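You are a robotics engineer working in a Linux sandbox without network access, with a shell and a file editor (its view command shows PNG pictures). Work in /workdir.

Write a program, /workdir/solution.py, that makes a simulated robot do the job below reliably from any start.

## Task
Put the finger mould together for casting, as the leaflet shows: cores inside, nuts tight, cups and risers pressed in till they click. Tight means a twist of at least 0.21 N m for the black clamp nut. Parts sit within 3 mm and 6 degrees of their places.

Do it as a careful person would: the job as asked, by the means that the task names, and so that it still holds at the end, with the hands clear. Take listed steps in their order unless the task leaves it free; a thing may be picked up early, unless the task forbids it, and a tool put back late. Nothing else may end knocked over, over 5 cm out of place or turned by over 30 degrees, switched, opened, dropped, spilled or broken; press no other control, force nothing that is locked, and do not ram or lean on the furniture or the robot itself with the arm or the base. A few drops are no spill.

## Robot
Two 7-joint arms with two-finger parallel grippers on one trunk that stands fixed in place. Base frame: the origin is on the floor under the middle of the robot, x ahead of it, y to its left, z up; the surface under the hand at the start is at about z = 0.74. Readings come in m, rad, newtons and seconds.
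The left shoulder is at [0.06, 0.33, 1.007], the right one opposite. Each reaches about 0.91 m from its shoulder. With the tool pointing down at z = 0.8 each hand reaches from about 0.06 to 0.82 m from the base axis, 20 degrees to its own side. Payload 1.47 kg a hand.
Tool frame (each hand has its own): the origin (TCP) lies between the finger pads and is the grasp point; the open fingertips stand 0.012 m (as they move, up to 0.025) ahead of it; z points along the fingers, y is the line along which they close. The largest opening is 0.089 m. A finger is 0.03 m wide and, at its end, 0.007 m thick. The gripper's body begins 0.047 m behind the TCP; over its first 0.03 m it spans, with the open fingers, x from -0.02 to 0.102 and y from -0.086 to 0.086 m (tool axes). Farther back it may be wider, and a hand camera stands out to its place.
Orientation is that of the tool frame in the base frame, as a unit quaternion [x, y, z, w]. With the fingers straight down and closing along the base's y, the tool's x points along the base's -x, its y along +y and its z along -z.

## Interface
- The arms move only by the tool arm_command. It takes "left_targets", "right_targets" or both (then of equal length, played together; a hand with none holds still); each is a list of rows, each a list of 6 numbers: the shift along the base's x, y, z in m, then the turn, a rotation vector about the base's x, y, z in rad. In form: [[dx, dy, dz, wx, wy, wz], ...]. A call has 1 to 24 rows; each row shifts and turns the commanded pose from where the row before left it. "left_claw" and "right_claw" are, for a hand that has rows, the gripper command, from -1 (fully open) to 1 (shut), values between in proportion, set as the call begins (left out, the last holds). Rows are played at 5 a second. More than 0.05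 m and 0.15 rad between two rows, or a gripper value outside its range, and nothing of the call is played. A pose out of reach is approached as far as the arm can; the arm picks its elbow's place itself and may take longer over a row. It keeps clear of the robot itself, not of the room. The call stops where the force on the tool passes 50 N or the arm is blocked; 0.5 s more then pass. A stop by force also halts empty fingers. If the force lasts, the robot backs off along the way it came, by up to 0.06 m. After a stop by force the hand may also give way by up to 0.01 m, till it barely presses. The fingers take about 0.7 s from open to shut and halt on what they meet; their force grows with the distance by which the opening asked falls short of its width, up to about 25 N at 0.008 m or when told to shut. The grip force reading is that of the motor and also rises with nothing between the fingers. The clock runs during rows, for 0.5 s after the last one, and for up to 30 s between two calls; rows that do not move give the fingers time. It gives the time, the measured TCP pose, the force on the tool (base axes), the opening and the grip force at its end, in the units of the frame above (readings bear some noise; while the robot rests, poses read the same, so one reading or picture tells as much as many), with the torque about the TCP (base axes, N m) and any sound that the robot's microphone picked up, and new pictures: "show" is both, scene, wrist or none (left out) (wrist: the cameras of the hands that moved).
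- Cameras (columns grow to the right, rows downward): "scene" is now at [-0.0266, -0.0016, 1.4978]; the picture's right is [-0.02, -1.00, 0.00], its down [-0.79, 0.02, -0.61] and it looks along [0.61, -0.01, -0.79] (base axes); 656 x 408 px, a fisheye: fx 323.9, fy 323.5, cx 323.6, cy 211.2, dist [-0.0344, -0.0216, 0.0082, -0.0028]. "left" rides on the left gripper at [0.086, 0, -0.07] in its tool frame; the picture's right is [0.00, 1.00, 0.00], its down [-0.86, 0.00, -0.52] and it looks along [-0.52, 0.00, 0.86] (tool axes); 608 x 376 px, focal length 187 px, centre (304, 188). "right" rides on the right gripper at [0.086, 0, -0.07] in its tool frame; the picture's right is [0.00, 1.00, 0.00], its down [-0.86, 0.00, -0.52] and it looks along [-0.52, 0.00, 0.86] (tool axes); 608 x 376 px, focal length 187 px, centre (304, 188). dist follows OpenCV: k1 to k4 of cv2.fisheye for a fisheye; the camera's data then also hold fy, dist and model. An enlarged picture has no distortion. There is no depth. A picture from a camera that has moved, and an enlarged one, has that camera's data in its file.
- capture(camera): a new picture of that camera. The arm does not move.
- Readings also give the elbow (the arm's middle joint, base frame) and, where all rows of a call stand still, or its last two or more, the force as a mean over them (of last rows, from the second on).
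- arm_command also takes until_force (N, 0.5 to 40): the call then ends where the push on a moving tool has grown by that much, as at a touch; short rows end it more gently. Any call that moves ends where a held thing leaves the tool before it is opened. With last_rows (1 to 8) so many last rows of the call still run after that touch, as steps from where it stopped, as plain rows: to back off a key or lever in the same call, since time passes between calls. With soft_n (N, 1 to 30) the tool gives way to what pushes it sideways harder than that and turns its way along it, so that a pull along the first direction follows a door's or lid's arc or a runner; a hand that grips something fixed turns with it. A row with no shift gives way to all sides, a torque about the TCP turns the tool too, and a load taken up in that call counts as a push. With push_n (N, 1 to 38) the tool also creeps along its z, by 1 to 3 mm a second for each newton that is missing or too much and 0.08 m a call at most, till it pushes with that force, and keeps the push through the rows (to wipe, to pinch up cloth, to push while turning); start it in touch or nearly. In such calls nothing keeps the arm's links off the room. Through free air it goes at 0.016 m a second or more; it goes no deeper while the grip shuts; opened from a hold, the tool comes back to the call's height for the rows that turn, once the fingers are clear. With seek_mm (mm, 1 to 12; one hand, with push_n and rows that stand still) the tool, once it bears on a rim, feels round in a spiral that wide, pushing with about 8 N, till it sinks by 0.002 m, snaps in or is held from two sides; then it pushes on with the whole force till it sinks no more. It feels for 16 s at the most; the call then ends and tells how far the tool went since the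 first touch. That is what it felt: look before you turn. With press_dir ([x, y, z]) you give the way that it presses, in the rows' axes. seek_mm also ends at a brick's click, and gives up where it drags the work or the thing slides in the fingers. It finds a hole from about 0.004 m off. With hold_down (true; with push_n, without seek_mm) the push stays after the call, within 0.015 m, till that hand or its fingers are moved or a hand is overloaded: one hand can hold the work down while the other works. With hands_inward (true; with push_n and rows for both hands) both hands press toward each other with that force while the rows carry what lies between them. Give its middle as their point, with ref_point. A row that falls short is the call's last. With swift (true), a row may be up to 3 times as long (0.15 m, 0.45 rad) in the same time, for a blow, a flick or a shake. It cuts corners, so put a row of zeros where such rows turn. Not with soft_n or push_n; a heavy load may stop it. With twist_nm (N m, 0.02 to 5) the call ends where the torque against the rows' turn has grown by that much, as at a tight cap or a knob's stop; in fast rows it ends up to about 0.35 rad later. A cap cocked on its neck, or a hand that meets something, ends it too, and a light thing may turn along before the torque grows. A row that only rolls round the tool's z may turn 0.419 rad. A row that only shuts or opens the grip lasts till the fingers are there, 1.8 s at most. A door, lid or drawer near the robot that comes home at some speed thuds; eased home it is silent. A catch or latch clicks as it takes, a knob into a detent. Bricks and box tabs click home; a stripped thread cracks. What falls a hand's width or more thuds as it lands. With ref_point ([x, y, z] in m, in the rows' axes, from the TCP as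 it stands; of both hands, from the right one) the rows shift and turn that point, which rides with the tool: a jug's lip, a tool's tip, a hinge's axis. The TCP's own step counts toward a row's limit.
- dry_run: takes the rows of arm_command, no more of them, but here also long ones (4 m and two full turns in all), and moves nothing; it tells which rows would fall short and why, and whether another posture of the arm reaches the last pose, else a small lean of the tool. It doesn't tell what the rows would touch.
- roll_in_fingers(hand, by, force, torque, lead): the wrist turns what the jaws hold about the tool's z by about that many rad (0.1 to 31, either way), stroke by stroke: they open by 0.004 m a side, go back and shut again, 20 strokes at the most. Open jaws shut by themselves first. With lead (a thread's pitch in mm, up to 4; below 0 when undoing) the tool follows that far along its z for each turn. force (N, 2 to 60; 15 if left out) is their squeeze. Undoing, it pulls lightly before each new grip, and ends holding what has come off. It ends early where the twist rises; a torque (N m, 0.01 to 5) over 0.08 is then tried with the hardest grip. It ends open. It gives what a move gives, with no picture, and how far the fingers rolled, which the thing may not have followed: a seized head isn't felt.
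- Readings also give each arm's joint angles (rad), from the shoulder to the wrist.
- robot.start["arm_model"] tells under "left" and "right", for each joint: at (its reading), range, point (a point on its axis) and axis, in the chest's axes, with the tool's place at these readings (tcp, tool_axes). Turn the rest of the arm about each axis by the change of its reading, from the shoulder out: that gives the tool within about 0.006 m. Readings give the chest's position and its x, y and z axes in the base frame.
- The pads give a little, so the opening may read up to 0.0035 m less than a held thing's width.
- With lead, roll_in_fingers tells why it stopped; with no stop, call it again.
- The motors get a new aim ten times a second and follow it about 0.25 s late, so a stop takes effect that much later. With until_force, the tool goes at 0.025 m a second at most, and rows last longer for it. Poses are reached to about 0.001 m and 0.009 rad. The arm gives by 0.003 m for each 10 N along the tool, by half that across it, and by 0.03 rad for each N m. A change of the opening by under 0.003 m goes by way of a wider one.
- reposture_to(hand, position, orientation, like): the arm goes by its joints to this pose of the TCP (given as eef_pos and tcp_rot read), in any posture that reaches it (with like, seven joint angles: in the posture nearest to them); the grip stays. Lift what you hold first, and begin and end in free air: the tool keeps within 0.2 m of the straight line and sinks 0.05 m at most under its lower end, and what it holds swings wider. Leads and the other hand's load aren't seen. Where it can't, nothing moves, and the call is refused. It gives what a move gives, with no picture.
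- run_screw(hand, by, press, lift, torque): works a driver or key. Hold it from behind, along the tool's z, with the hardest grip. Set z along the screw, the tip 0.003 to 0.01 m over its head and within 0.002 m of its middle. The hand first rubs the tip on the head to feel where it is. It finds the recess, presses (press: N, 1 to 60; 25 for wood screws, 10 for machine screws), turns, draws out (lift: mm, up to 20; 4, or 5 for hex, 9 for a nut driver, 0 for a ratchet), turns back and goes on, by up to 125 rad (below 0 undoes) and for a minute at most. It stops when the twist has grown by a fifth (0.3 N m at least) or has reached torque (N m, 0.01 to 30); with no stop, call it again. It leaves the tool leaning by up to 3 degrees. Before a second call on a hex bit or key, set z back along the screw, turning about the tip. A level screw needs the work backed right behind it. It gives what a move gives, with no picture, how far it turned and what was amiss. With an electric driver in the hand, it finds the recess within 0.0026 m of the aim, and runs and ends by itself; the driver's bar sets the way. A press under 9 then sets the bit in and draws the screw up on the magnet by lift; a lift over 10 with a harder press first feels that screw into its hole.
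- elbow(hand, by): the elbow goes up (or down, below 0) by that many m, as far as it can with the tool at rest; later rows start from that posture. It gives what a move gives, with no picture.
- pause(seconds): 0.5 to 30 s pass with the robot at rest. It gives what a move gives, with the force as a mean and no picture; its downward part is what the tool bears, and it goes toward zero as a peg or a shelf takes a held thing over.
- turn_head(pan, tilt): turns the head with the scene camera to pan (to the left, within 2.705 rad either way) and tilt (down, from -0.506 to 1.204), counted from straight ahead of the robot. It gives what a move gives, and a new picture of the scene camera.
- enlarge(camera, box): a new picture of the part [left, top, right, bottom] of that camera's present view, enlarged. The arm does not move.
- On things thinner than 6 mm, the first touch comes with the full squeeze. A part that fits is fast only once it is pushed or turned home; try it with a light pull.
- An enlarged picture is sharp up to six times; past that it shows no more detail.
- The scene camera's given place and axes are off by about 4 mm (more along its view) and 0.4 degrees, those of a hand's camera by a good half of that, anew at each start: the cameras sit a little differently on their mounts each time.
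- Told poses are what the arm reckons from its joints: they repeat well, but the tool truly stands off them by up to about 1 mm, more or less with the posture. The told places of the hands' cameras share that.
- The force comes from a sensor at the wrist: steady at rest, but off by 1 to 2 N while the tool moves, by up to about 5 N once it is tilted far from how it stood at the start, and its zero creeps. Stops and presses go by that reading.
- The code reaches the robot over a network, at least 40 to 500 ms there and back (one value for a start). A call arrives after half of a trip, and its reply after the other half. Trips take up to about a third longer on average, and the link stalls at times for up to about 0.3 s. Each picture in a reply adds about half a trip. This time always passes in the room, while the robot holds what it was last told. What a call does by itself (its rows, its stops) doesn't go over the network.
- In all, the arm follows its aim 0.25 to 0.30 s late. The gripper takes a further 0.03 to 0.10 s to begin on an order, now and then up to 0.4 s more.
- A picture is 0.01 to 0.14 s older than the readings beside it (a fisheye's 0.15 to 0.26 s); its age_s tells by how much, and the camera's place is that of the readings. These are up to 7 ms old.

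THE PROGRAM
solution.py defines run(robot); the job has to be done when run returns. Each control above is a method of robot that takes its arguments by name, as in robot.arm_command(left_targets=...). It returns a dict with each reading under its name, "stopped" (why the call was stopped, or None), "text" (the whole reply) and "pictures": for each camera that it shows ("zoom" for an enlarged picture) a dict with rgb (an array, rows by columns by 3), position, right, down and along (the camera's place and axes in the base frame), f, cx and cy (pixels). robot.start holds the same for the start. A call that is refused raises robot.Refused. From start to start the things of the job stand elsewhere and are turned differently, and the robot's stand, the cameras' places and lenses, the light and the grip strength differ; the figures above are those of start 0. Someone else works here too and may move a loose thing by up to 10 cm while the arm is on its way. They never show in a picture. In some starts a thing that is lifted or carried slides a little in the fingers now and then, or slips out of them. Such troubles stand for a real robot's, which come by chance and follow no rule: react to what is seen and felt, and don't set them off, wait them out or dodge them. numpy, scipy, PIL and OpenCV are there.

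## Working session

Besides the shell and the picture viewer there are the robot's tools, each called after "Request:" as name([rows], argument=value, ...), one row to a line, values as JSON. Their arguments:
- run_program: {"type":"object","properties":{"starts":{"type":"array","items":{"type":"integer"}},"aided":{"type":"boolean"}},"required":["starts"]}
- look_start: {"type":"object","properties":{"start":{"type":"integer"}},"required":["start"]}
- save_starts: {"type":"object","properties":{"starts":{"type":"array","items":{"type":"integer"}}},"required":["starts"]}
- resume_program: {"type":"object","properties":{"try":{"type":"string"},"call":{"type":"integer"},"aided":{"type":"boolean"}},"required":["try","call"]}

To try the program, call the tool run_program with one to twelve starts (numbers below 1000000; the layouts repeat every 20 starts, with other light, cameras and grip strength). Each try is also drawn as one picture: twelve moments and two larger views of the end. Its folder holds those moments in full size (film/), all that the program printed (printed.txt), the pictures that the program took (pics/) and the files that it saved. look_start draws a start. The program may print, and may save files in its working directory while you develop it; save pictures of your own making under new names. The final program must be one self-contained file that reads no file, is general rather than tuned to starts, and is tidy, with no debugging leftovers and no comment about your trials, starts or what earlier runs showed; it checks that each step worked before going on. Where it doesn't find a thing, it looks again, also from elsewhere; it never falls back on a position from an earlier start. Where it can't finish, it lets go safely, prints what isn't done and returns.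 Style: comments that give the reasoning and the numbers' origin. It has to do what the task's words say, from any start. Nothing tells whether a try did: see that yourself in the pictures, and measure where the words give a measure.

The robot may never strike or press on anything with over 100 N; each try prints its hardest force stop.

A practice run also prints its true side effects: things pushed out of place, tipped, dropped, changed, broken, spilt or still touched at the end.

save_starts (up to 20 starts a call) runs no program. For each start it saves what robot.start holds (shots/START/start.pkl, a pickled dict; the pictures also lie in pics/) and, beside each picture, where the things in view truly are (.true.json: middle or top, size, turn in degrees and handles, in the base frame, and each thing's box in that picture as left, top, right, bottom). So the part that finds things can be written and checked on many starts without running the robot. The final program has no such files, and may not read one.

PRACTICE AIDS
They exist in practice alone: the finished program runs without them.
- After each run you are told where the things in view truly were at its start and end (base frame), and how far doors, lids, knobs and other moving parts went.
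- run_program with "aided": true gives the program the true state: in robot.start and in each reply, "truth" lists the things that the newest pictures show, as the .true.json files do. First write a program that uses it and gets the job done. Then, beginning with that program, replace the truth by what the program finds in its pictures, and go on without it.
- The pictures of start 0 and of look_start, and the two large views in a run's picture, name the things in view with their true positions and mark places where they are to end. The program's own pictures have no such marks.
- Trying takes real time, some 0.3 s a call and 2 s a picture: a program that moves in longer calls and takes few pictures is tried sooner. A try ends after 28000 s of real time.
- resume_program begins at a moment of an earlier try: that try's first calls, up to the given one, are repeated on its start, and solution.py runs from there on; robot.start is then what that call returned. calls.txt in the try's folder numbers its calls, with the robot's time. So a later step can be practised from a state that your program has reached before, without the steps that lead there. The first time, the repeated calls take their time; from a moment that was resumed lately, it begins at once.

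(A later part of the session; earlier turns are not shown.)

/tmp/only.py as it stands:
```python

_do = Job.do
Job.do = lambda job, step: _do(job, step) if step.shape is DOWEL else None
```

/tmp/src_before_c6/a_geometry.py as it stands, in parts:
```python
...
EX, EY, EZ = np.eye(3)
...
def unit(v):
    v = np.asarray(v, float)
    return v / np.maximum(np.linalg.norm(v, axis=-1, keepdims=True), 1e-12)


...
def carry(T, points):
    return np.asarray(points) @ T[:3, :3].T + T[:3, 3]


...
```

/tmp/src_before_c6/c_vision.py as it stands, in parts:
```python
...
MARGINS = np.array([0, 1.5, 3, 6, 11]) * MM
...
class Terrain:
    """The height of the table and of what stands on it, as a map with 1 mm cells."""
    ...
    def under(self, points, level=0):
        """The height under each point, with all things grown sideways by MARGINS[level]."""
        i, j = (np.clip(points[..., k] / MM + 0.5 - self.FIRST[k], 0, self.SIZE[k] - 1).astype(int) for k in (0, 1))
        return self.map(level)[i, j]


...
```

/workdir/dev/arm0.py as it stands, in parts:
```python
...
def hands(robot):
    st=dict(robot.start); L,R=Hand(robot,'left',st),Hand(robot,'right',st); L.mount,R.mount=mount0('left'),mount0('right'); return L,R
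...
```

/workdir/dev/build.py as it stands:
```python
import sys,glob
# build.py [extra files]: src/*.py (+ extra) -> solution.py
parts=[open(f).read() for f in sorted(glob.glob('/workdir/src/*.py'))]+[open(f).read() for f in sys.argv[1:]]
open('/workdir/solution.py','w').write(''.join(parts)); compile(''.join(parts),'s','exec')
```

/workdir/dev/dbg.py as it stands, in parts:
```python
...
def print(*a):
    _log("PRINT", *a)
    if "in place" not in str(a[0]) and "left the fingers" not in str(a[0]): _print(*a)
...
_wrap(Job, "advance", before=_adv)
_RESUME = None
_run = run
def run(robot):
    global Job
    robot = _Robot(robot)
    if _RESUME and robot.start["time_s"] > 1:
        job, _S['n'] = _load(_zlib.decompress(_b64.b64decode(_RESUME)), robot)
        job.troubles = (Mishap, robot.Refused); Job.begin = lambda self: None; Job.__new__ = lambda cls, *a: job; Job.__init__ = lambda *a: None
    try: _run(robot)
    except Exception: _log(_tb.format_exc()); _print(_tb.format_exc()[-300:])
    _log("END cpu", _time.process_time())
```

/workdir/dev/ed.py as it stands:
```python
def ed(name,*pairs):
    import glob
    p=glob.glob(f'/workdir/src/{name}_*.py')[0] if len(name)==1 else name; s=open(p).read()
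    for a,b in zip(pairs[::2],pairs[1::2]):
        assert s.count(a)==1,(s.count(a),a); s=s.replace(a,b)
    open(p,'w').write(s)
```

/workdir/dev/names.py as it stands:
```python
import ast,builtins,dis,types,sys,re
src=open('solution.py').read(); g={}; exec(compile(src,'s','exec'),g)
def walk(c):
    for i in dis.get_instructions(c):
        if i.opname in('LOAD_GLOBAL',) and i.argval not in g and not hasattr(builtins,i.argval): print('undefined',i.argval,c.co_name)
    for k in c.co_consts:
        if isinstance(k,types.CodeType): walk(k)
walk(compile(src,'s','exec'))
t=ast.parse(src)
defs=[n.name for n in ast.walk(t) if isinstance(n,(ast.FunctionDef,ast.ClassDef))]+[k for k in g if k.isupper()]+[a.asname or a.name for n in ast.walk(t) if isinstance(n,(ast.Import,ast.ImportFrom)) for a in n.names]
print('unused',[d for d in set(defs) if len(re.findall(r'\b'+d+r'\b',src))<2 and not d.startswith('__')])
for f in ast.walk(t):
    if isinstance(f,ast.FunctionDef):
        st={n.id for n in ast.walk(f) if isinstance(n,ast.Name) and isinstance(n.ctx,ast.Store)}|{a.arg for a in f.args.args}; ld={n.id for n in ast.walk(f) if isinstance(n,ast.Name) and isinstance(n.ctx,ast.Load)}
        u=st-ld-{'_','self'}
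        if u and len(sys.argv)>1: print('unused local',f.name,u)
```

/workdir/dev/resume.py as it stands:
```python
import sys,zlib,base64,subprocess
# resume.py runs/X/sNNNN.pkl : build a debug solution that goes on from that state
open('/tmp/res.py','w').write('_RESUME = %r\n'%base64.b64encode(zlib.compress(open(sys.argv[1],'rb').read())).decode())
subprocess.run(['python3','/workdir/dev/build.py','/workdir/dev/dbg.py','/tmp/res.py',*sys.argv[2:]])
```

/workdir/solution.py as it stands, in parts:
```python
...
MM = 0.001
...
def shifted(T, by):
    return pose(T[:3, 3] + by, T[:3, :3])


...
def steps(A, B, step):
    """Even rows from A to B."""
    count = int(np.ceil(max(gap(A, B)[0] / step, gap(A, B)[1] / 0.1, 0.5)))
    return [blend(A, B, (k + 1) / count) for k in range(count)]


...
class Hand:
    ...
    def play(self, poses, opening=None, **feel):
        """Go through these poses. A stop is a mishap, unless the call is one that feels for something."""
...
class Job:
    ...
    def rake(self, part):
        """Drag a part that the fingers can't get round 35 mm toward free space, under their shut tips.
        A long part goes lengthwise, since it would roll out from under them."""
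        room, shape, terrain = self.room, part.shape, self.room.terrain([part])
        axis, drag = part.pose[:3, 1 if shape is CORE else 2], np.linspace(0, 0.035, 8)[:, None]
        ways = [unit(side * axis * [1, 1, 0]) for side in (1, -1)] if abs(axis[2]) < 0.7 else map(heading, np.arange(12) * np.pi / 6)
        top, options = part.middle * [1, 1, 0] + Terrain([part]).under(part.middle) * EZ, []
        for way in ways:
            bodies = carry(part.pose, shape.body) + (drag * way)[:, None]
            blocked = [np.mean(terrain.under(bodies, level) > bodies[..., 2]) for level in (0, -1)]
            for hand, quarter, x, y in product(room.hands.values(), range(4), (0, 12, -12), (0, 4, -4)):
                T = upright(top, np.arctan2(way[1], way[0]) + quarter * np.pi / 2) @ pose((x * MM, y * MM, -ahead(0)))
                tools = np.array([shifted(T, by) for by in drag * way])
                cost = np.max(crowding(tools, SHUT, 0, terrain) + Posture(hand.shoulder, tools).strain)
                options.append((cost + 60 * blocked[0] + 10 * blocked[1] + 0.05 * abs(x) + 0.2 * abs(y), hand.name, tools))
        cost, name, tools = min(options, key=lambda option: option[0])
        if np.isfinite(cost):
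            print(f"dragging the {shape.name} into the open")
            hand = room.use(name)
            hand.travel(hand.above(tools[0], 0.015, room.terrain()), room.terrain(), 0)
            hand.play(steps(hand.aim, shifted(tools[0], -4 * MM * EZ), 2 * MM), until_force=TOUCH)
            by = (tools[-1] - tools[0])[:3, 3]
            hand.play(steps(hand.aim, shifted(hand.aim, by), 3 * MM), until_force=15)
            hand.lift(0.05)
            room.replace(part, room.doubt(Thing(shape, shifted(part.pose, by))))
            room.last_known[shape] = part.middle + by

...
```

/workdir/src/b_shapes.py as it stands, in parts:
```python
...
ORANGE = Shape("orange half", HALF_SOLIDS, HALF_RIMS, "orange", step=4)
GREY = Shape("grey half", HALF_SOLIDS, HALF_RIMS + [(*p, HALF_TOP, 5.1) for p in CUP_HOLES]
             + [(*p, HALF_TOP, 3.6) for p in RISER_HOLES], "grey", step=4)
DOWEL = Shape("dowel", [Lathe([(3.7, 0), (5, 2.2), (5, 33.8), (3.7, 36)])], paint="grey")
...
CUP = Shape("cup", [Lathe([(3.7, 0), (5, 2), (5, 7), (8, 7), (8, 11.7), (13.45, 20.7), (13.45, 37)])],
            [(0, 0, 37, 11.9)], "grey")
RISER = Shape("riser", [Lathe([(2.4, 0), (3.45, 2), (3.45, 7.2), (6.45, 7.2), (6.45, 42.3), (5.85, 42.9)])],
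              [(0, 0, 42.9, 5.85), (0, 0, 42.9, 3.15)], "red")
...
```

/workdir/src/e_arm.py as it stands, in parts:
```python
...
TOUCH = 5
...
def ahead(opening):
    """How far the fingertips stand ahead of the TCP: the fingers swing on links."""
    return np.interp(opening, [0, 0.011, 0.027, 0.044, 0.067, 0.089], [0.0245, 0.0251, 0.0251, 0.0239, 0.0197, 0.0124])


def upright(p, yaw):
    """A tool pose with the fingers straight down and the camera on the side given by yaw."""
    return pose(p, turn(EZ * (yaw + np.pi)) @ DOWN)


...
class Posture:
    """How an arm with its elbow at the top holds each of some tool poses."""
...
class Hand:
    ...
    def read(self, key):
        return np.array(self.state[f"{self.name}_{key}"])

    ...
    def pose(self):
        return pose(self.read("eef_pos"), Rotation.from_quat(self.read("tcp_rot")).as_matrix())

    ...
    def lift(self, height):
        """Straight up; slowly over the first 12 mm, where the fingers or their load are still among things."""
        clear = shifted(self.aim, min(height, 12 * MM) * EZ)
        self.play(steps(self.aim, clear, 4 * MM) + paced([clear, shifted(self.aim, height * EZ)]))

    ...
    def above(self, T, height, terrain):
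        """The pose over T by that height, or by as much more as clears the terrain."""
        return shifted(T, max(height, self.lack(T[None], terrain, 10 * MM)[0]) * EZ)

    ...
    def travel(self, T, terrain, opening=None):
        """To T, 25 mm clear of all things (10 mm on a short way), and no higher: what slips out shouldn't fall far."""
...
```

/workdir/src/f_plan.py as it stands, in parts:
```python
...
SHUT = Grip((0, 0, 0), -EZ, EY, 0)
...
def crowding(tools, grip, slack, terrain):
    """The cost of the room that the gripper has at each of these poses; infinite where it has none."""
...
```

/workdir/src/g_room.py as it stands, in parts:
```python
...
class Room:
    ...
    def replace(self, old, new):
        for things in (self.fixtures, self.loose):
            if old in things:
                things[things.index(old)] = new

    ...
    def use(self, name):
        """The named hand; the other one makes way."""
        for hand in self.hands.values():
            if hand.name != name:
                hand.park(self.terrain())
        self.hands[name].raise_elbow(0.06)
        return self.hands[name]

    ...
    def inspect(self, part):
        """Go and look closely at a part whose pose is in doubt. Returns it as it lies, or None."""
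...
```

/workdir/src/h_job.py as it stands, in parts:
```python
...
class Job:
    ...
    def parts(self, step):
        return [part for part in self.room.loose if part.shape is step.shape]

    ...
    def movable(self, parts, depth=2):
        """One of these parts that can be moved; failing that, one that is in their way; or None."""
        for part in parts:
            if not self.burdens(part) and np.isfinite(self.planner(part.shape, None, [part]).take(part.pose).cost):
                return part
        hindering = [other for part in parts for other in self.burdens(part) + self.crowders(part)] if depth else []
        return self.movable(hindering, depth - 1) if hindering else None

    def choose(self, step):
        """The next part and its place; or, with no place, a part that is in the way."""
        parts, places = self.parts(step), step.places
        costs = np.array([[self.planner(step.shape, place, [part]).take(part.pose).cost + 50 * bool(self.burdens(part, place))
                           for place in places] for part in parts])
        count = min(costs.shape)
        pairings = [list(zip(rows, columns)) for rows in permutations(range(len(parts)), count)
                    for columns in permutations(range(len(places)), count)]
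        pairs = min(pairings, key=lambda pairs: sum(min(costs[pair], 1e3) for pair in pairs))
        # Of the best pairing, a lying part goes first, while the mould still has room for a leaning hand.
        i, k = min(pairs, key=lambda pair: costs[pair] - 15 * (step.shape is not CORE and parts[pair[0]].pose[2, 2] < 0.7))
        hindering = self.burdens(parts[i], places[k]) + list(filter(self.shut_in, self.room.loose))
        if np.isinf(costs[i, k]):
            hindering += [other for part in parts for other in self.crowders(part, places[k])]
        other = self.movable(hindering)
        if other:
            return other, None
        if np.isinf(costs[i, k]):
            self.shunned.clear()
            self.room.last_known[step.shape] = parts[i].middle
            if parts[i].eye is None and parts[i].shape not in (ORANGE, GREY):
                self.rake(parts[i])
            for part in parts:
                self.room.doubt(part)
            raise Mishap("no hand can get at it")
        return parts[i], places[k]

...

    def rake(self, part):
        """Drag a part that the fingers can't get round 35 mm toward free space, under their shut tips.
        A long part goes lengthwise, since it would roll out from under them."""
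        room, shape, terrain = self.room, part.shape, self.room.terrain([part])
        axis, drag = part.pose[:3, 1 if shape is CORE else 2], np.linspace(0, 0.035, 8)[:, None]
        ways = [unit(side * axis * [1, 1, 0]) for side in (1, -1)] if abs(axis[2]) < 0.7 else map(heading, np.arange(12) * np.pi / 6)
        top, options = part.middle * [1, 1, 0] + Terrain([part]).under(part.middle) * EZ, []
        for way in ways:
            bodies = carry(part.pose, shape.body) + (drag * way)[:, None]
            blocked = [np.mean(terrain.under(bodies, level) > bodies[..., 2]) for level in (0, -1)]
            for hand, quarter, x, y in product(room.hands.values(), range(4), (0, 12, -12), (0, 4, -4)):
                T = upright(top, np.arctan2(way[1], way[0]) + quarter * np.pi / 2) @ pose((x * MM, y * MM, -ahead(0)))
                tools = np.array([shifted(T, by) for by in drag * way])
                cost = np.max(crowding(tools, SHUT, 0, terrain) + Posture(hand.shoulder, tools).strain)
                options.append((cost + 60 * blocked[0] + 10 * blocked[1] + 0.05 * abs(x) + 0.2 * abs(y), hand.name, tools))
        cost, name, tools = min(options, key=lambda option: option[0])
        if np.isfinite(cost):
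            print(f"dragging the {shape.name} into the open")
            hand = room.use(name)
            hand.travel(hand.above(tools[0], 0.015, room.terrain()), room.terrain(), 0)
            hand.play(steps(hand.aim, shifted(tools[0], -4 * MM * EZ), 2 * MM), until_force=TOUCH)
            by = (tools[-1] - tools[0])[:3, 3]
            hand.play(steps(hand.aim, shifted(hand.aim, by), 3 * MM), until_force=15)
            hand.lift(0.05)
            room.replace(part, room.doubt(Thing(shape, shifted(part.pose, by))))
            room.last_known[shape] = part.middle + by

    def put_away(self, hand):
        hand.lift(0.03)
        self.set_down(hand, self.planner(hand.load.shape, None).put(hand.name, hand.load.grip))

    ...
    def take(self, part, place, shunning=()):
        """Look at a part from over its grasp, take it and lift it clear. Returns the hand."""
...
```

```bash
cd /workdir; python3 - <<'EOF'
s=open('dev/dbg.py').read()
s=s.replace("job.troubles = (Mishap, robot.Refused);","job.room.first = None; _PATCH(job); job.troubles = (Mishap, robot.Refused);").replace("_RESUME = None\n","_RESUME = None; _PATCH = lambda job: 0\n")
open('dev/dbg.py','w').write(s)
EOF
cat >> /tmp/only.py <<'EOF'
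def _PATCH(job):
    job.stale = False
    for p in job.room.loose:
        if p.shape is DOWEL: p.eye = None
EOF
python3 dev/resume.py runs/024_start43/s0271.pkl /tmp/only.py
```

```text
(no output)
```

Request:
resume_program(try="024_start43", call=271, aided=true)

```text
start 43: the program ran to its end; ended at 1338 s after 268 calls; force stops 0; side effects: none; picture: runs/027_start43/film.png
truly, at the start (base frame, m): clamp plate middle [0.525, 0.155, 0.773], turned -90.0 degrees; orange mould half middle [0.378, 0.382, 0.748], turned -82.0 degrees; grey mould half middle [0.593, 0.447, 0.748], turned -4.0 degrees; finger core middle [0.378, -0.008, 0.766], turned 43.0 degrees; finger core middle [0.41, -0.081, 0.767], turned -87.0 degrees; finger core middle [0.477, -0.223, 0.748], turned 114.0 degrees; steel dowel middle [0.34, 0.197, 0.762], turned -95.0 degrees; clamp washer middle [0.619, 0.294, 0.744], turned 154.0 degrees; steel dowel middle [0.387, 0.089, 0.758], turned 178.0 degrees; clamp washer middle [0.437, 0.074, 0.744], turned 109.0 degrees; pouring cup middle [0.665, -0.179, 0.758], turned -44.0 degrees; vent riser middle [0.664, -0.031, 0.746], turned -51.0 degrees; pouring cup middle [0.626, -0.064, 0.751], turned -85.0 degrees; vent riser middle [0.609, -0.242, 0.761], turned -37.0 degrees; pouring cup middle [0.632, 0.105, 0.758], turned 22.0 degrees; vent riser middle [0.668, -0.102, 0.761], turned 10.0 degrees
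truly, at the end (base frame, m): clamp plate middle [0.525, 0.155, 0.773], turned -90.0 degrees; orange mould half middle [0.525, 0.154, 0.758], turned -90.0 degrees; grey mould half middle [0.593, 0.447, 0.748], turned -4.0 degrees; finger core middle [0.378, -0.008, 0.766], turned 43.0 degrees; finger core middle [0.41, -0.081, 0.767], turned -87.0 degrees; finger core middle [0.477, -0.223, 0.748], turned 114.0 degrees; steel dowel middle [0.555, 0.06, 0.755], turned 157.0 degrees; clamp washer middle [0.619, 0.294, 0.744], turned 154.0 degrees; steel dowel middle [0.567, 0.099, 0.768], turned 177.0 degrees; clamp washer middle [0.437, 0.074, 0.744], turned 109.0 degrees; pouring cup middle [0.665, -0.179, 0.758], turned -44.0 degrees; pouring cup middle [0.626, -0.064, 0.751], turned -85.0 degrees; pouring cup middle [0.619, 0.203, 0.752], turned 13.0 degrees; black clamp nut middle [0.654, 0.027, 0.75], turned -41.0 degrees; black clamp nut middle [0.416, 0.137, 0.75], turned -44.0 degrees
dragging the dowel into the open
dowel: no hand can get at it
dragging the dowel into the open
dowel: no hand can get at it
dragging the dowel into the open
dowel: no hand can get at it
dragging the dowel into the open
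dowel: no hand can get at it
dragging the dowel into the open
dowel: no hand can get at it
dragging the dowel into the open
dowel: no hand can get at it
dragging the dowel into the open
dowel: no hand can get at it
dragging the dowel into the open
dowel: no hand can get at it
dragging the dowel into the open
dowel: no hand can get at it
dragging the dowel into the open
dowel: no hand can get at it
dragging the dowel into the open
dowel: no hand can get at it
giving up: no hand can get at it
not done: 1 x dowel, 3 x core, 1 x grey half, 2 x washer, 2 x nut, 3 x cup, 3 x riser
```

```bash
cd /workdir; d=$(ls -d runs/* | tail -1); echo $d; cut -c1-190 $d/log.txt | tail -60
```

```text
runs/027_start43
   977 c412  HUNT dowel
  1009 c418   anyhow 0.96 cpu 4
  1009 c418   seen dowel 0.96 [561.7  76.6 754.9] yaw -22.3 z [-0.379, -0.925, 0.0] moved [-13.22  -9.35   0.  ] true[-0.12 -0.03 -0.06]
  1009 c418  PRINT dragging the dowel into the open
  1033 c423    . arm_command stopped in row 6 (right hand): the force on the tool changed by as much as was asked; the commanded pose now lies on the row's line, as far along as the tool got
  1033 c423    . empty, z 783.9 short [0.27 0.05 3.46] F [-0.1 -0.2  0.4]
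  1036 c424    . empty, z 784.2 short [0.07 0.19 0.3 ] F [ 0.1 -0.2 -0.2]
  1038 c425 PRINT dowel: no hand can get at it
  1038 c425 ADVANCE dowel
  1045 c436  stock cpu 23 rack:0.90 dowel block:0.78 clutter:1.00 clutter:1.00 leaflet:1.00 clamp plate:1.00 orange half:1.00 dowel:1.00 grey half:0.76 riser:0.79 riser:0.78 nut:0.77 nut:1.0
  1045 c436  HUNT dowel
  1045 c436   comb dowel [0.54 0.03]
  1045 c436   leftovers [[0.576, 0.045, 0.749], [0.623, 0.005, 0.749], [0.482, 0.043, 0.749], [0.664, 0.067, 0.749], [0.436, 0.107, 0.749]]
  1079 c443   anyhow 0.14 cpu 3
  1079 c443   seen dowel 0.14 [591.9  19.8 751.8] yaw -173.1 z [-0.976, -0.056, 0.209] moved [32.73 -8.81 10.58] true[ 19.34 -41.23   0.58]
  1084 c446   find_near dowel [0.54 0.03 0.74] True
  1092 c452   anyhow 1.04 cpu 2
  1092 c452   seen dowel 1.04 [548.1  43.3 754.9] yaw -22.6 z [0.385, 0.923, 0.0] moved [ 0.03  0.08 -0.  ] true[ 0.   -0.08 -0.06]
  1092 c452  PRINT dragging the dowel into the open
  1114 c457    . arm_command stopped in row 6 (right hand): the force on the tool changed by as much as was asked; the commanded pose now lies on the row's line, as far along as the tool got
  1114 c457    . empty, z 783.9 short [ 0.59 -0.16  3.46] F [-0.3 -0.1  0.2]
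  1117 c458    . empty, z 784.0 short [-0.14  0.11  0.1 ] F [ 0.  -0.1  0.1]
  1119 c459 PRINT dowel: no hand can get at it
  1119 c459 ADVANCE dowel
  1127 c470  stock cpu 20 rack:0.90 dowel block:0.78 clutter:1.00 clutter:1.00 leaflet:1.00 clamp plate:1.00 orange half:1.00 dowel:1.00 grey half:0.76 riser:0.79 riser:0.79 nut:0.77 nut:1.0
  1127 c470  HUNT dowel
  1156 c476   anyhow 0.99 cpu 4
  1156 c476   seen dowel 0.99 [548.3  43.3 755. ] yaw -22.9 z [0.389, 0.921, -0.0] moved [-14.57  -7.96   0.01] true[ 0.31 -0.07 -0.05]
  1156 c476  PRINT dragging the dowel into the open
  1180 c481    . arm_command stopped in row 6 (right hand): the force on the tool changed by as much as was asked; the commanded pose now lies on the row's line, as far along as the tool got
  1180 c481    . empty, z 783.9 short [0.54 0.08 3.51] F [0.1 0.1 0.5]
  1182 c482    . empty, z 784.3 short [-0.18 -0.06  0.4 ] F [ 0.3  0.1 -0.1]
  1184 c483 PRINT dowel: no hand can get at it
  1184 c483 ADVANCE dowel
  1192 c494  stock cpu 28 rack:0.90 dowel block:0.78 clutter:1.00 clutter:1.00 leaflet:1.00 clamp plate:1.00 orange half:1.00 dowel:1.00 grey half:0.76 riser:0.79 riser:0.79 nut:1.00 nut:0.7
  1192 c494  HUNT dowel
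  1227 c500   anyhow 0.94 cpu 4
  1227 c500   seen dowel 0.94 [548.2  43.4 754.9] yaw 157.6 z [0.381, 0.924, -0.0] moved [ 31.66  -6.11 -54.99] true[ 0.03  0.02 -0.05]
  1227 c500  PRINT dragging the dowel into the open
  1252 c505    . arm_command stopped in row 6 (right hand): the force on the tool changed by as much as was asked; the commanded pose now lies on the row's line, as far along as the tool got
  1252 c505    . empty, z 783.9 short [ 0.5  -0.19  3.47] F [-0.2 -0.4  0.5]
  1255 c506    . empty, z 784.2 short [-0.25  0.36  0.3 ] F [ 0.1 -0.3 -0.2]
  1257 c507 PRINT dowel: no hand can get at it
  1257 c507 ADVANCE dowel
  1264 c518  stock cpu 21 rack:0.90 dowel block:0.78 clutter:1.00 clutter:1.00 leaflet:1.00 clamp plate:1.00 orange half:1.00 dowel:1.00 grey half:0.76 riser:0.80 riser:0.78 nut:0.77 nut:1.0
  1264 c518  HUNT dowel
  1293 c524   anyhow 0.17 cpu 3
  1293 c524   seen dowel 0.17 [613.8 186.1 748.2] yaw 0.0 z [0.298, -0.01, 0.954] moved [ 2.37 -0.1   7.34] true[52.18 86.94 -2.66]
  1293 c524   comb dowel [0.54 0.03]
  1293 c524   leftovers [[0.571, 0.045, 0.749], [0.483, 0.039, 0.749], [0.624, 0.005, 0.749], [0.44, 0.106, 0.749], [0.621, 0.046, 0.749]]
  1303 c530   anyhow 0.86 cpu 3
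  1303 c530   seen dowel 0.86 [548.   43.  754.9] yaw 157.0 z [0.391, 0.921, 0.0] moved [13.35 31.87  9.95] true[ 0.03 -0.46 -0.05]
  1303 c530  PRINT dragging the dowel into the open
  1327 c535    . arm_command stopped in row 6 (right hand): the force on the tool changed by as much as was asked; the commanded pose now lies on the row's line, as far along as the tool got
  1327 c535    . empty, z 784.0 short [-0.1   0.67  3.57] F [ 0.1 -0.1  0.4]
  1330 c536    . empty, z 784.1 short [ 0.17 -0.98  0.1 ] F [ 0.2  0.  -0.4]
  1332 c537 PRINT dowel: no hand can get at it
  1332 c537 PRINT giving up: no hand can get at it
  1338 c539 PRINT not done: 1 x dowel, 3 x core, 1 x grey half, 2 x washer, 2 x nut, 3 x cup, 3 x riser
  1338 c539 END cpu 303.453368958
```

```bash
cd /workdir; cat > /tmp/e1.py <<'EOF'
exec(open('dev/ed.py').read())
ed('h', "hand.play(steps(hand.aim, shifted(hand.aim, by), 3 * MM), until_force=15)", "hand.play([hand.aim] * 8 + steps(hand.aim, shifted(hand.aim, by), 3 * MM), push_n=6)")
EOF
python3 /tmp/e1.py; echo 'MOST_MISHAPS = 1' >> /tmp/only.py; python3 dev/resume.py runs/024_start43/s0271.pkl /tmp/only.py; grep -n "push_n=6" solution.py
```

```text
2114:            hand.play([hand.aim] * 8 + steps(hand.aim, shifted(hand.aim, by), 3 * MM), push_n=6)
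```

Request:
resume_program(try="024_start43", call=271, aided=true)

```text
start 43: the program ran to its end; ended at 732 s after 40 calls; force stops 0; side effects: none; picture: runs/028_start43/film.png
truly, at the start (base frame, m): clamp plate middle [0.525, 0.155, 0.773], turned -90.0 degrees; orange mould half middle [0.378, 0.382, 0.748], turned -82.0 degrees; grey mould half middle [0.593, 0.447, 0.748], turned -4.0 degrees; finger core middle [0.378, -0.008, 0.766], turned 43.0 degrees; finger core middle [0.41, -0.081, 0.767], turned -87.0 degrees; finger core middle [0.477, -0.223, 0.748], turned 114.0 degrees; steel dowel middle [0.34, 0.197, 0.762], turned -95.0 degrees; clamp washer middle [0.619, 0.294, 0.744], turned 154.0 degrees; steel dowel middle [0.387, 0.089, 0.758], turned 178.0 degrees; clamp washer middle [0.437, 0.074, 0.744], turned 109.0 degrees; pouring cup middle [0.665, -0.179, 0.758], turned -44.0 degrees; vent riser middle [0.664, -0.031, 0.746], turned -51.0 degrees; pouring cup middle [0.626, -0.064, 0.751], turned -85.0 degrees; vent riser middle [0.609, -0.242, 0.761], turned -37.0 degrees; pouring cup middle [0.632, 0.105, 0.758], turned 22.0 degrees; vent riser middle [0.668, -0.102, 0.761], turned 10.0 degrees
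truly, at the end (base frame, m): clamp plate middle [0.525, 0.155, 0.773], turned -90.0 degrees; orange mould half middle [0.525, 0.154, 0.758], turned -90.0 degrees; grey mould half middle [0.593, 0.447, 0.748], turned -4.0 degrees; finger core middle [0.378, -0.008, 0.766], turned 43.0 degrees; finger core middle [0.41, -0.081, 0.767], turned -87.0 degrees; finger core middle [0.477, -0.223, 0.748], turned 114.0 degrees; steel dowel middle [0.555, 0.059, 0.755], turned 157.0 degrees; clamp washer middle [0.619, 0.294, 0.744], turned 154.0 degrees; steel dowel middle [0.567, 0.099, 0.768], turned 177.0 degrees; clamp washer middle [0.437, 0.074, 0.744], turned 109.0 degrees; pouring cup middle [0.665, -0.179, 0.758], turned -44.0 degrees; pouring cup middle [0.626, -0.064, 0.751], turned -85.0 degrees; pouring cup middle [0.619, 0.203, 0.752], turned 13.0 degrees; black clamp nut middle [0.654, 0.027, 0.75], turned -41.0 degrees; black clamp nut middle [0.416, 0.137, 0.75], turned -44.0 degrees
dragging the dowel into the open
dowel: no hand can get at it
dragging the dowel into the open
dowel: no hand can get at it
giving up: no hand can get at it
not done: 1 x dowel, 3 x core, 1 x grey half, 2 x washer, 2 x nut, 3 x cup, 3 x riser
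```

```bash
cd /workdir; d=$(ls -d runs/* | tail -1); echo $d; cut -c1-190 $d/log.txt | tail -50
```

```text
runs/028_start43
     0 c271 ADVANCE dowel
     0 c271  PRINT dragging the dowel into the open
   637 c277    . arm_command stopped in row 6 (right hand): the force on the tool changed by as much as was asked; the commanded pose now lies on the row's line, as far along as the tool got
   637 c277    . empty, z 783.9 short [0.1  0.15 3.48] F [-0.2 -0.3  0.4]
   642 c278    . empty, z 783.7 short [ 1.31  3.47 -0.2 ] F [1.6 2.7 5.7]
   644 c279 PRINT dowel: no hand can get at it
   644 c279 ADVANCE dowel
   651 c290  stock cpu 24 rack:0.90 dowel block:0.78 clutter:1.00 clutter:1.00 leaflet:1.00 clamp plate:1.00 orange half:1.00 dowel:1.00 grey half:0.76 riser:0.80 riser:0.79 nut:0.77 nut:1.0
   651 c290  HUNT dowel
   690 c297   anyhow 0.14 cpu 2
   690 c297   seen dowel 0.14 [235.7 299.  759.3] yaw 119.6 z [-0.447, 0.641, 0.624] moved [-15.8  -13.5   25.63] true[-339.38  211.55    2.57]
   690 c297   comb dowel [0.54 0.03]
   690 c297   leftovers [[0.48, 0.044, 0.749], [0.578, 0.045, 0.749], [0.626, -0.018, 0.749], [0.621, 0.034, 0.749], [0.442, 0.106, 0.749]]
   702 c304   anyhow 0.82 cpu 5
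   702 c304   seen dowel 0.82 [547.3  42.5 754.9] yaw 156.5 z [0.399, 0.917, 0.0] moved [13.2  32.01  9.94] true[-1.47 -0.98 -0.06]
   702 c304  PRINT dragging the dowel into the open
   718 c307    . arm_command stopped in row 6 (right hand): the force on the tool changed by as much as was asked; the commanded pose now lies on the row's line, as far along as the tool got
   718 c307    . empty, z 783.8 short [ 1.02 -0.52  3.36] F [ 0.  -0.1  0.5]
   723 c308    . empty, z 783.7 short [ 0.18  2.99 -0.1 ] F [1.4 2.4 5.7]
   725 c309 PRINT dowel: no hand can get at it
   725 c309 PRINT giving up: no hand can get at it
   732 c311 PRINT not done: 1 x dowel, 3 x core, 1 x grey half, 2 x washer, 2 x nut, 3 x cup, 3 x riser
   732 c311 END cpu 38.522023997
```

```bash
cd /workdir; python3 - <<'EOF'
s=open('src/h_job.py').read()
a=s.index('    def rake(self, part):'); b=s.index('    def put_away(self, hand):')
s=s[:a]+'''    def roll_out(self, peg):
        """Roll a peg that lies too close to a wall away from it, under the shut fingertips (31 mm wide). It moves half
        as far as they do, and only as far as they reach back over it. Returns it as it then lies, or None."""
        room, terrain, options = self.room, self.room.terrain([peg]), []
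        top, body = peg.middle * [1, 1, 0] + Terrain([peg]).under(peg.middle) * EZ, carry(peg.pose, peg.shape.body)
        for side, hand, back, along, facing in product((1, -1), room.hands.values(), (3, 6, 10, 15, 22), (0, 8, -8), (0, np.pi)):
            way = side * unit(np.cross(peg.pose[:3, 2], EZ))
            start = top + ahead(0) * EZ + ((14.5 - back) * way + along * np.cross(EZ, way)) * MM
            tools = np.array([upright(start + by * MM * way, np.arctan2(way[1], way[0]) + facing) for by in (0, 2 * back)])
            cramped = sum(np.mean(terrain.under(body + back * MM * way, level) > body[:, 2]) for level in range(len(MARGINS)))
            cost = np.max(0.1 * crowding(tools, SHUT, 0, terrain) + Posture(hand.shoulder, tools).strain)
            options.append((cost + 20 * cramped - 0.1 * back, hand.name, tools))
        cost, name, (first, last) = min(options, key=lambda option: option[0])
        if np.isinf(cost):
            return None
        print(f"rolling the {peg.shape.name} into the open")
        hand = room.use(name)
        hand.travel(hand.above(first, 0.015, room.terrain()), room.terrain(), 0)
        hand.play(steps(hand.aim, shifted(first, -4 * MM * EZ), 2 * MM), until_force=TOUCH)
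        hand.play([hand.aim] * 5 + steps(hand.aim, shifted(hand.aim, (last - first)[:3, 3]), 3 * MM), push_n=4)
        hand.lift(0.05)
        return room.inspect(peg)

    def free(self, part):
        """Try to make room round a part that no hand can take. Returns whether one now can."""
        for _ in range(4):
            if part and part.shape in (DOWEL, RISER, CUP) and part.eye is None and abs(part.pose[2, 2]) < 0.7:
                part = self.roll_out(part)
                if part and self.movable([part], 0):
                    return True
        return False

'''+s[b:]
open('src/h_job.py','w').write(s)
exec(open('dev/ed.py').read())
ed('h','''            if parts[i].eye is None and parts[i].shape not in (ORANGE, GREY):
                self.rake(parts[i])
            for part in parts:
''','''            if not self.movable([parts[i]], 0) and self.free(parts[i]):
                return self.choose(step)
            for part in self.parts(step):
''')
EOF
python3 dev/resume.py runs/024_start43/s0271.pkl /tmp/only.py; python3 dev/names.py 1
```

```text
unused ['reducer_override', 'persistent_load', 'persistent_id']
unused local _draw {'t'}
unused local _stock {'r', 'm'}
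unused local _inhand {'job', 'r', 'd'}
unused local outline {'eye'}
```

Request:
resume_program(try="024_start43", call=271, aided=true)

```text
start 43: the program ran to its end; ended at 678 s after 31 calls; force stops 0; side effects: none; picture: runs/029_start43/film.png
truly, at the start (base frame, m): clamp plate middle [0.525, 0.155, 0.773], turned -90.0 degrees; orange mould half middle [0.378, 0.382, 0.748], turned -82.0 degrees; grey mould half middle [0.593, 0.447, 0.748], turned -4.0 degrees; finger core middle [0.378, -0.008, 0.766], turned 43.0 degrees; finger core middle [0.41, -0.081, 0.767], turned -87.0 degrees; finger core middle [0.477, -0.223, 0.748], turned 114.0 degrees; steel dowel middle [0.34, 0.197, 0.762], turned -95.0 degrees; clamp washer middle [0.619, 0.294, 0.744], turned 154.0 degrees; steel dowel middle [0.387, 0.089, 0.758], turned 178.0 degrees; clamp washer middle [0.437, 0.074, 0.744], turned 109.0 degrees; pouring cup middle [0.665, -0.179, 0.758], turned -44.0 degrees; vent riser middle [0.664, -0.031, 0.746], turned -51.0 degrees; pouring cup middle [0.626, -0.064, 0.751], turned -85.0 degrees; vent riser middle [0.609, -0.242, 0.761], turned -37.0 degrees; pouring cup middle [0.632, 0.105, 0.758], turned 22.0 degrees; vent riser middle [0.668, -0.102, 0.761], turned 10.0 degrees
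truly, at the end (base frame, m): clamp plate middle [0.525, 0.155, 0.773], turned -90.0 degrees; orange mould half middle [0.525, 0.154, 0.758], turned -90.0 degrees; grey mould half middle [0.593, 0.447, 0.748], turned -4.0 degrees; finger core middle [0.378, -0.008, 0.766], turned 43.0 degrees; finger core middle [0.41, -0.081, 0.767], turned -87.0 degrees; finger core middle [0.477, -0.223, 0.748], turned 114.0 degrees; steel dowel middle [0.567, 0.21, 0.768], turned 22.0 degrees; clamp washer middle [0.619, 0.294, 0.744], turned 154.0 degrees; steel dowel middle [0.567, 0.099, 0.768], turned 177.0 degrees; clamp washer middle [0.437, 0.074, 0.744], turned 109.0 degrees; pouring cup middle [0.665, -0.179, 0.758], turned -44.0 degrees; pouring cup middle [0.626, -0.064, 0.751], turned -85.0 degrees; pouring cup middle [0.619, 0.203, 0.752], turned 13.0 degrees; black clamp nut middle [0.654, 0.027, 0.75], turned -41.0 degrees; black clamp nut middle [0.416, 0.137, 0.75], turned -44.0 degrees
rolling the dowel into the open
not done: 3 x core, 1 x grey half, 2 x washer, 2 x nut, 3 x cup, 3 x riser
```

```bash
cd /workdir; d=$(ls -d runs/* | tail -1); echo $d; cut -c1-190 $d/log.txt | tail -50
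```

```text
runs/029_start43
     0 c271 ADVANCE dowel
     0 c271  PRINT rolling the dowel into the open
   624 c273    . arm_command stopped in row 20 (left hand): the force on the tool changed by as much as was asked; the commanded pose now lies on the row's line, as far along as the tool got
   624 c273    . empty, z 783.5 short [ 0.25 -0.26  3.08] F [-0.5  0.5 -0.7]
   628 c274    . empty, z 783.8 short [ 1.1  -0.79  0.3 ] F [-0.1  0.7  3.6]
   635 c281  anyhow 1.02 cpu 4
   635 c281  seen dowel 1.02 [571.5  72.2 754.9] yaw -22.4 z [-0.382, -0.924, 0.0] moved [10.03 -3.81 -0.  ] true[-1.33  0.56 -0.06]
   635 c281  TAKE dowel [571.5  72.2 754.9] yaw -22.4 z [-0.382, -0.924, 0.0]
   646 c285   seen dowel 0.94 [571.5  70.8 754.9] yaw -22.6 z [-0.385, -0.923, 0.0] moved [-0.09 -1.36 -0.  ] true[-1.42 -0.8  -0.06]
   654 c292  took left F [-1.2  0.2 -0.6] grip 7 open 0.0101 cpu 0.3
   654 c292  PUT IN cost 4.6 tool [566.5 234.4 788.1] yaw 90.0 z [0.0, -0.643, -0.766]
   659 c294   match orange half 0.86 [524.4 154.1 749.8] yaw -90.2 z [0.003, -0.003, 1.0] moved [-0.07 -0.18 -0.15] true[-0.55  0.08 -0.15]
   659 c295   in hand 0.88 shift [ 0.71  0.31 -0.32] turn [-1.05 13.78 -2.43] open 0.0101 true[0.18 1.1  1.34]
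   664 c297      . arm_command stopped in row 10 (left hand): the force on the tool changed by as much as was asked; the commanded pose now lies on the row's line, as far along as the tool g
   664 c297   lower short 17.1 off [0.28 0.  ] F [0.1 0.1 0.2] M [-0.01  0.   -0.01] [-0.01 -0.01  0.01]
   670 c298     . arm_command stopped in row 2 (left hand): it sank and bears again, or is held from two sides; the commanded pose is now the measured one heard None
   670 c298     . left joints allow a turn about the tool's z of: [5.061, -2.269] the left tool went since the first touch: [0.0, 0.0034, -0.0166] stopped in row 2 (left hand): it sank and b
   673 c301   check 0.88 off [-0.11  0.1  -0.1 ] z [0. 0. 1.] true[-0.43 -0.01 -0.  ]
   673 c301  PRINT dowel is in place
   678 c302 PRINT not done: 3 x core, 1 x grey half, 2 x washer, 2 x nut, 3 x cup, 3 x riser
   678 c302 END cpu 7.703166421
```

```bash
cd /workdir; python3 - <<'EOF'
s=open('src/a_geometry.py').read()
if not s.startswith('"""'):
    s='''"""Put the finger mould together for casting, in the leaflet's order: orange half, dowels, cores, grey half,
washers, nuts, cups, risers.

The head camera takes stock of the table by matching the outlines of measured shapes. Each part is then looked at
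from over its grasp, taken by whichever hand can do it best (if need be it is set down and taken anew), measured in
the fingers, felt into its place and checked there. After a mishap the table is looked at anew.

The parts' sizes, in mm, and those of the gripper are measured in calibrated close-up pictures.
"""
'''+s
    open('src/a_geometry.py','w').write(s)
EOF
python3 dev/build.py; python3 dev/names.py 1; python3 dev/build.py dev/dbg.py
```

```text
unused []
unused local outline {'eye'}
```

Request:
run_program(starts=[61,69,72,75], aided=false)

```text
start 61: the program ran to its end; ended at 1185 s after 525 calls; force stops 0; side effects: none; picture: runs/030_start61/film.png
truly, at the start (base frame, m): clamp plate middle [0.483, 0.109, 0.773], turned -89.0 degrees; orange mould half middle [0.334, 0.331, 0.748], turned -89.0 degrees; grey mould half middle [0.507, 0.356, 0.748], turned -110.0 degrees; finger core middle [0.497, -0.182, 0.768], turned 98.0 degrees; finger core middle [0.353, -0.31, 0.752], turned -16.0 degrees; finger core middle [0.631, -0.185, 0.748], turned -16.0 degrees; steel dowel middle [0.596, 0.171, 0.758], turned 35.0 degrees; clamp washer middle [0.375, -0.003, 0.744], turned 143.0 degrees; steel dowel middle [0.371, 0.046, 0.758], turned -161.0 degrees; clamp washer middle [0.261, 0.001, 0.744], turned -90.0 degrees; pouring cup middle [0.507, -0.298, 0.758], turned -40.0 degrees; vent riser middle [0.319, 0.159, 0.761], turned -44.0 degrees; pouring cup middle [0.573, -0.004, 0.758], turned 21.0 degrees; vent riser middle [0.58, -0.228, 0.761], turned -117.0 degrees; pouring cup middle [0.341, -0.054, 0.758], turned 94.0 degrees; vent riser middle [0.245, 0.031, 0.746], turned 47.0 degrees
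truly, at the end (base frame, m): clamp plate middle [0.482, 0.109, 0.773], turned -89.0 degrees; orange mould half middle [0.482, 0.109, 0.758], turned -89.0 degrees; grey mould half middle [0.482, 0.109, 0.774], turned -89.0 degrees; finger core middle [0.473, 0.143, 0.768], turned -89.0 degrees; finger core middle [0.474, 0.075, 0.768], turned -89.0 degrees; finger core middle [0.473, 0.109, 0.768], turned -89.0 degrees; steel dowel middle [0.523, 0.165, 0.768], turned 65.0 degrees; clamp washer middle [0.483, 0.026, 0.786], turned 150.0 degrees; steel dowel middle [0.525, 0.054, 0.768], turned -160.0 degrees; clamp washer middle [0.481, 0.192, 0.786], turned -29.0 degrees; pouring cup middle [0.454, 0.143, 0.794], turned 52.0 degrees; vent riser middle [0.516, 0.143, 0.797], turned -62.0 degrees; pouring cup middle [0.454, 0.109, 0.794], turned 22.0 degrees; vent riser middle [0.516, 0.109, 0.797], turned -42.0 degrees; pouring cup middle [0.455, 0.075, 0.794], turned 65.0 degrees; vent riser middle [0.517, 0.075, 0.797], turned -19.0 degrees
the mould is together

start 69: the program ran to its end; ended at 1099 s after 464 calls; force stops 0; side effects: none; picture: runs/030_start69/film.png
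truly, at the start (base frame, m): clamp plate middle [0.451, -0.023, 0.773], turned 179.0 degrees; orange mould half middle [0.274, 0.308, 0.748], turned -90.0 degrees; grey mould half middle [0.449, 0.273, 0.748], turned 70.0 degrees; finger core middle [0.319, -0.135, 0.767], turned -90.0 degrees; finger core middle [0.309, 0.093, 0.748], turned -128.0 degrees; finger core middle [0.293, -0.334, 0.752], turned -146.0 degrees; steel dowel middle [0.317, 0.148, 0.758], turned -23.0 degrees; clamp washer middle [0.265, 0.16, 0.744], turned -102.0 degrees; clamp washer middle [0.439, -0.331, 0.744], turned -94.0 degrees; pouring cup middle [0.324, -0.174, 0.767], turned -25.0 degrees; vent riser middle [0.535, -0.112, 0.761], turned -58.0 degrees; pouring cup middle [0.411, -0.309, 0.758], turned 57.0 degrees; vent riser middle [0.323, -0.044, 0.761], turned 128.0 degrees; pouring cup middle [0.507, -0.296, 0.758], turned -33.0 degrees; vent riser middle [0.533, 0.061, 0.761], turned 28.0 degrees; black clamp nut middle [0.416, 0.091, 0.75], turned -163.0 degrees
truly, at the end (base frame, m): clamp plate middle [0.451, -0.023, 0.773], turned 179.0 degrees; orange mould half middle [0.451, -0.024, 0.758], turned 179.0 degrees; grey mould half middle [0.451, -0.023, 0.774], turned 179.0 degrees; finger core middle [0.417, -0.015, 0.768], turned 179.0 degrees; finger core middle [0.485, -0.016, 0.768], turned 179.0 degrees; finger core middle [0.451, -0.016, 0.768], turned 179.0 degrees; steel dowel middle [0.506, -0.067, 0.768], turned -50.0 degrees; clamp washer middle [0.534, -0.024, 0.786], turned -40.0 degrees; pouring cup middle [0.486, 0.004, 0.794], turned 4.0 degrees; vent riser middle [0.451, -0.057, 0.797], turned -75.0 degrees; pouring cup middle [0.452, 0.005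, 0.794], turned 74.0 degrees; vent riser middle [0.485, -0.058, 0.797], turned 97.0 degrees; pouring cup middle [0.418, 0.005, 0.794], turned 10.0 degrees; vent riser middle [0.417, -0.057, 0.797], turned -22.0 degrees; black clamp nut middle [0.534, -0.025, 0.801], turned 136.0 degrees; black clamp nut middle [0.368, -0.022, 0.801], turned -111.0 degrees
the mould is together

start 72: the program ran to its end; ended at 1410 s after 597 calls; force stops 0; side effects: none; picture: runs/030_start72/film.png
truly, at the start (base frame, m): clamp plate middle [0.475, 0.105, 0.773], turned -90.0 degrees; orange mould half middle [0.319, 0.359, 0.748], turned -91.0 degrees; grey mould half middle [0.46, 0.371, 0.748], turned -91.0 degrees; finger core middle [0.366, 0.032, 0.748], turned 5.0 degrees; finger core middle [0.359, -0.131, 0.767], turned -90.0 degrees; finger core middle [0.359, -0.186, 0.767], turned -90.0 degrees; steel dowel middle [0.567, 0.115, 0.758], turned 115.0 degrees; clamp washer middle [0.355, 0.129, 0.744], turned 112.0 degrees; steel dowel middle [0.258, 0.003, 0.758], turned -177.0 degrees; clamp washer middle [0.46, -0.268, 0.744], turned 153.0 degrees; pouring cup middle [0.385, -0.078, 0.767], turned -126.0 degrees; vent riser middle [0.329, 0.059, 0.746], turned 95.0 degrees; pouring cup middle [0.323, -0.27, 0.758], turned 36.0 degrees; vent riser middle [0.557, -0.296, 0.761], turned 139.0 degrees; pouring cup middle [0.527, -0.246, 0.758], turned -144.0 degrees; vent riser middle [0.584, -0.052, 0.746], turned -72.0 degrees
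truly, at the end (base frame, m): clamp plate middle [0.475, 0.105, 0.773], turned -90.0 degrees; orange mould half middle [0.475, 0.105, 0.758], turned -90.0 degrees; grey mould half middle [0.475, 0.105, 0.774], turned -90.0 degrees; finger core middle [0.467, 0.139, 0.768], turned -90.0 degrees; finger core middle [0.466, 0.106, 0.768], turned -90.0 degrees; finger core middle [0.466, 0.072, 0.768], turned -90.0 degrees; steel dowel middle [0.517, 0.05, 0.768], turned 117.0 degrees; clamp washer middle [0.475, 0.022, 0.786], turned 128.0 degrees; steel dowel middle [0.516, 0.162, 0.768], turned 167.0 degrees; clamp washer middle [0.475, 0.188, 0.786], turned -178.0 degrees; pouring cup middle [0.447, 0.071, 0.794], turned -171.0 degrees; vent riser middle [0.509, 0.105, 0.797], turned -128.0 degrees; pouring cup middle [0.447, 0.105, 0.794], turned 67.0 degrees; vent riser middle [0.509, 0.139, 0.797], turned -130.0 degrees; pouring cup middle [0.447, 0.139, 0.794], turned -68.0 degrees; vent riser middle [0.509, 0.071, 0.797], turned 99.0 degrees
orange half: it isn't where it seemed to be
the mould is together

start 75: the program ran to its end; ended at 1016 s after 454 calls; force stops 0; side effects: none; picture: runs/030_start75/film.png
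truly, at the start (base frame, m): clamp plate middle [0.525, 0.205, 0.773], turned -90.0 degrees; orange mould half middle [0.395, 0.456, 0.748], turned -94.0 degrees; grey mould half middle [0.569, 0.515, 0.748], turned 71.0 degrees; finger core middle [0.64, -0.184, 0.748], turned -4.0 degrees; finger core middle [0.407, -0.243, 0.748], turned -144.0 degrees; finger core middle [0.563, -0.223, 0.758], turned 13.0 degrees; steel dowel middle [0.638, 0.073, 0.758], turned 2.0 degrees; clamp washer middle [0.35, 0.312, 0.744], turned -88.0 degrees; steel dowel middle [0.397, 0.154, 0.758], turned 62.0 degrees; clamp washer middle [0.383, 0.076, 0.744], turned -100.0 degrees; pouring cup middle [0.342, -0.114, 0.767], turned 19.0 degrees; vent riser middle [0.608, 0.253, 0.761], turned -66.0 degrees; pouring cup middle [0.681, -0.042, 0.758], turned 48.0 degrees; vent riser middle [0.332, 0.098, 0.761], turned 149.0 degrees; pouring cup middle [0.634, 0.162, 0.758], turned 10.0 degrees; vent riser middle [0.379, 0.117, 0.761], turned -150.0 degrees
truly, at the end (base frame, m): clamp plate middle [0.524, 0.205, 0.773], turned -90.0 degrees; orange mould half middle [0.524, 0.206, 0.758], turned -90.0 degrees; grey mould half middle [0.524, 0.205, 0.774], turned -90.0 degrees; finger core middle [0.516, 0.171, 0.768], turned -90.0 degrees; finger core middle [0.516, 0.205, 0.768], turned -90.0 degrees; steel dowel middle [0.567, 0.261, 0.768], turned 17.0 degrees; clamp washer middle [0.524, 0.122, 0.786], turned -100.0 degrees; steel dowel middle [0.566, 0.149, 0.768], turned 32.0 degrees; clamp washer middle [0.525, 0.288, 0.786], turned -42.0 degrees; pouring cup middle [0.496, 0.205, 0.794], turned 63.0 degrees; vent riser middle [0.558, 0.205, 0.797], turned -81.0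 degrees; pouring cup middle [0.496, 0.171, 0.794], turned 108.0 degrees; vent riser middle [0.558, 0.239, 0.797], turned 104.0 degrees; pouring cup middle [0.496, 0.239, 0.794], turned -65.0 degrees; vent riser middle [0.558, 0.171, 0.797], turned 150.0 degrees; black clamp nut middle [0.524, 0.288, 0.801], turned -118.0 degrees
the mould is together
```

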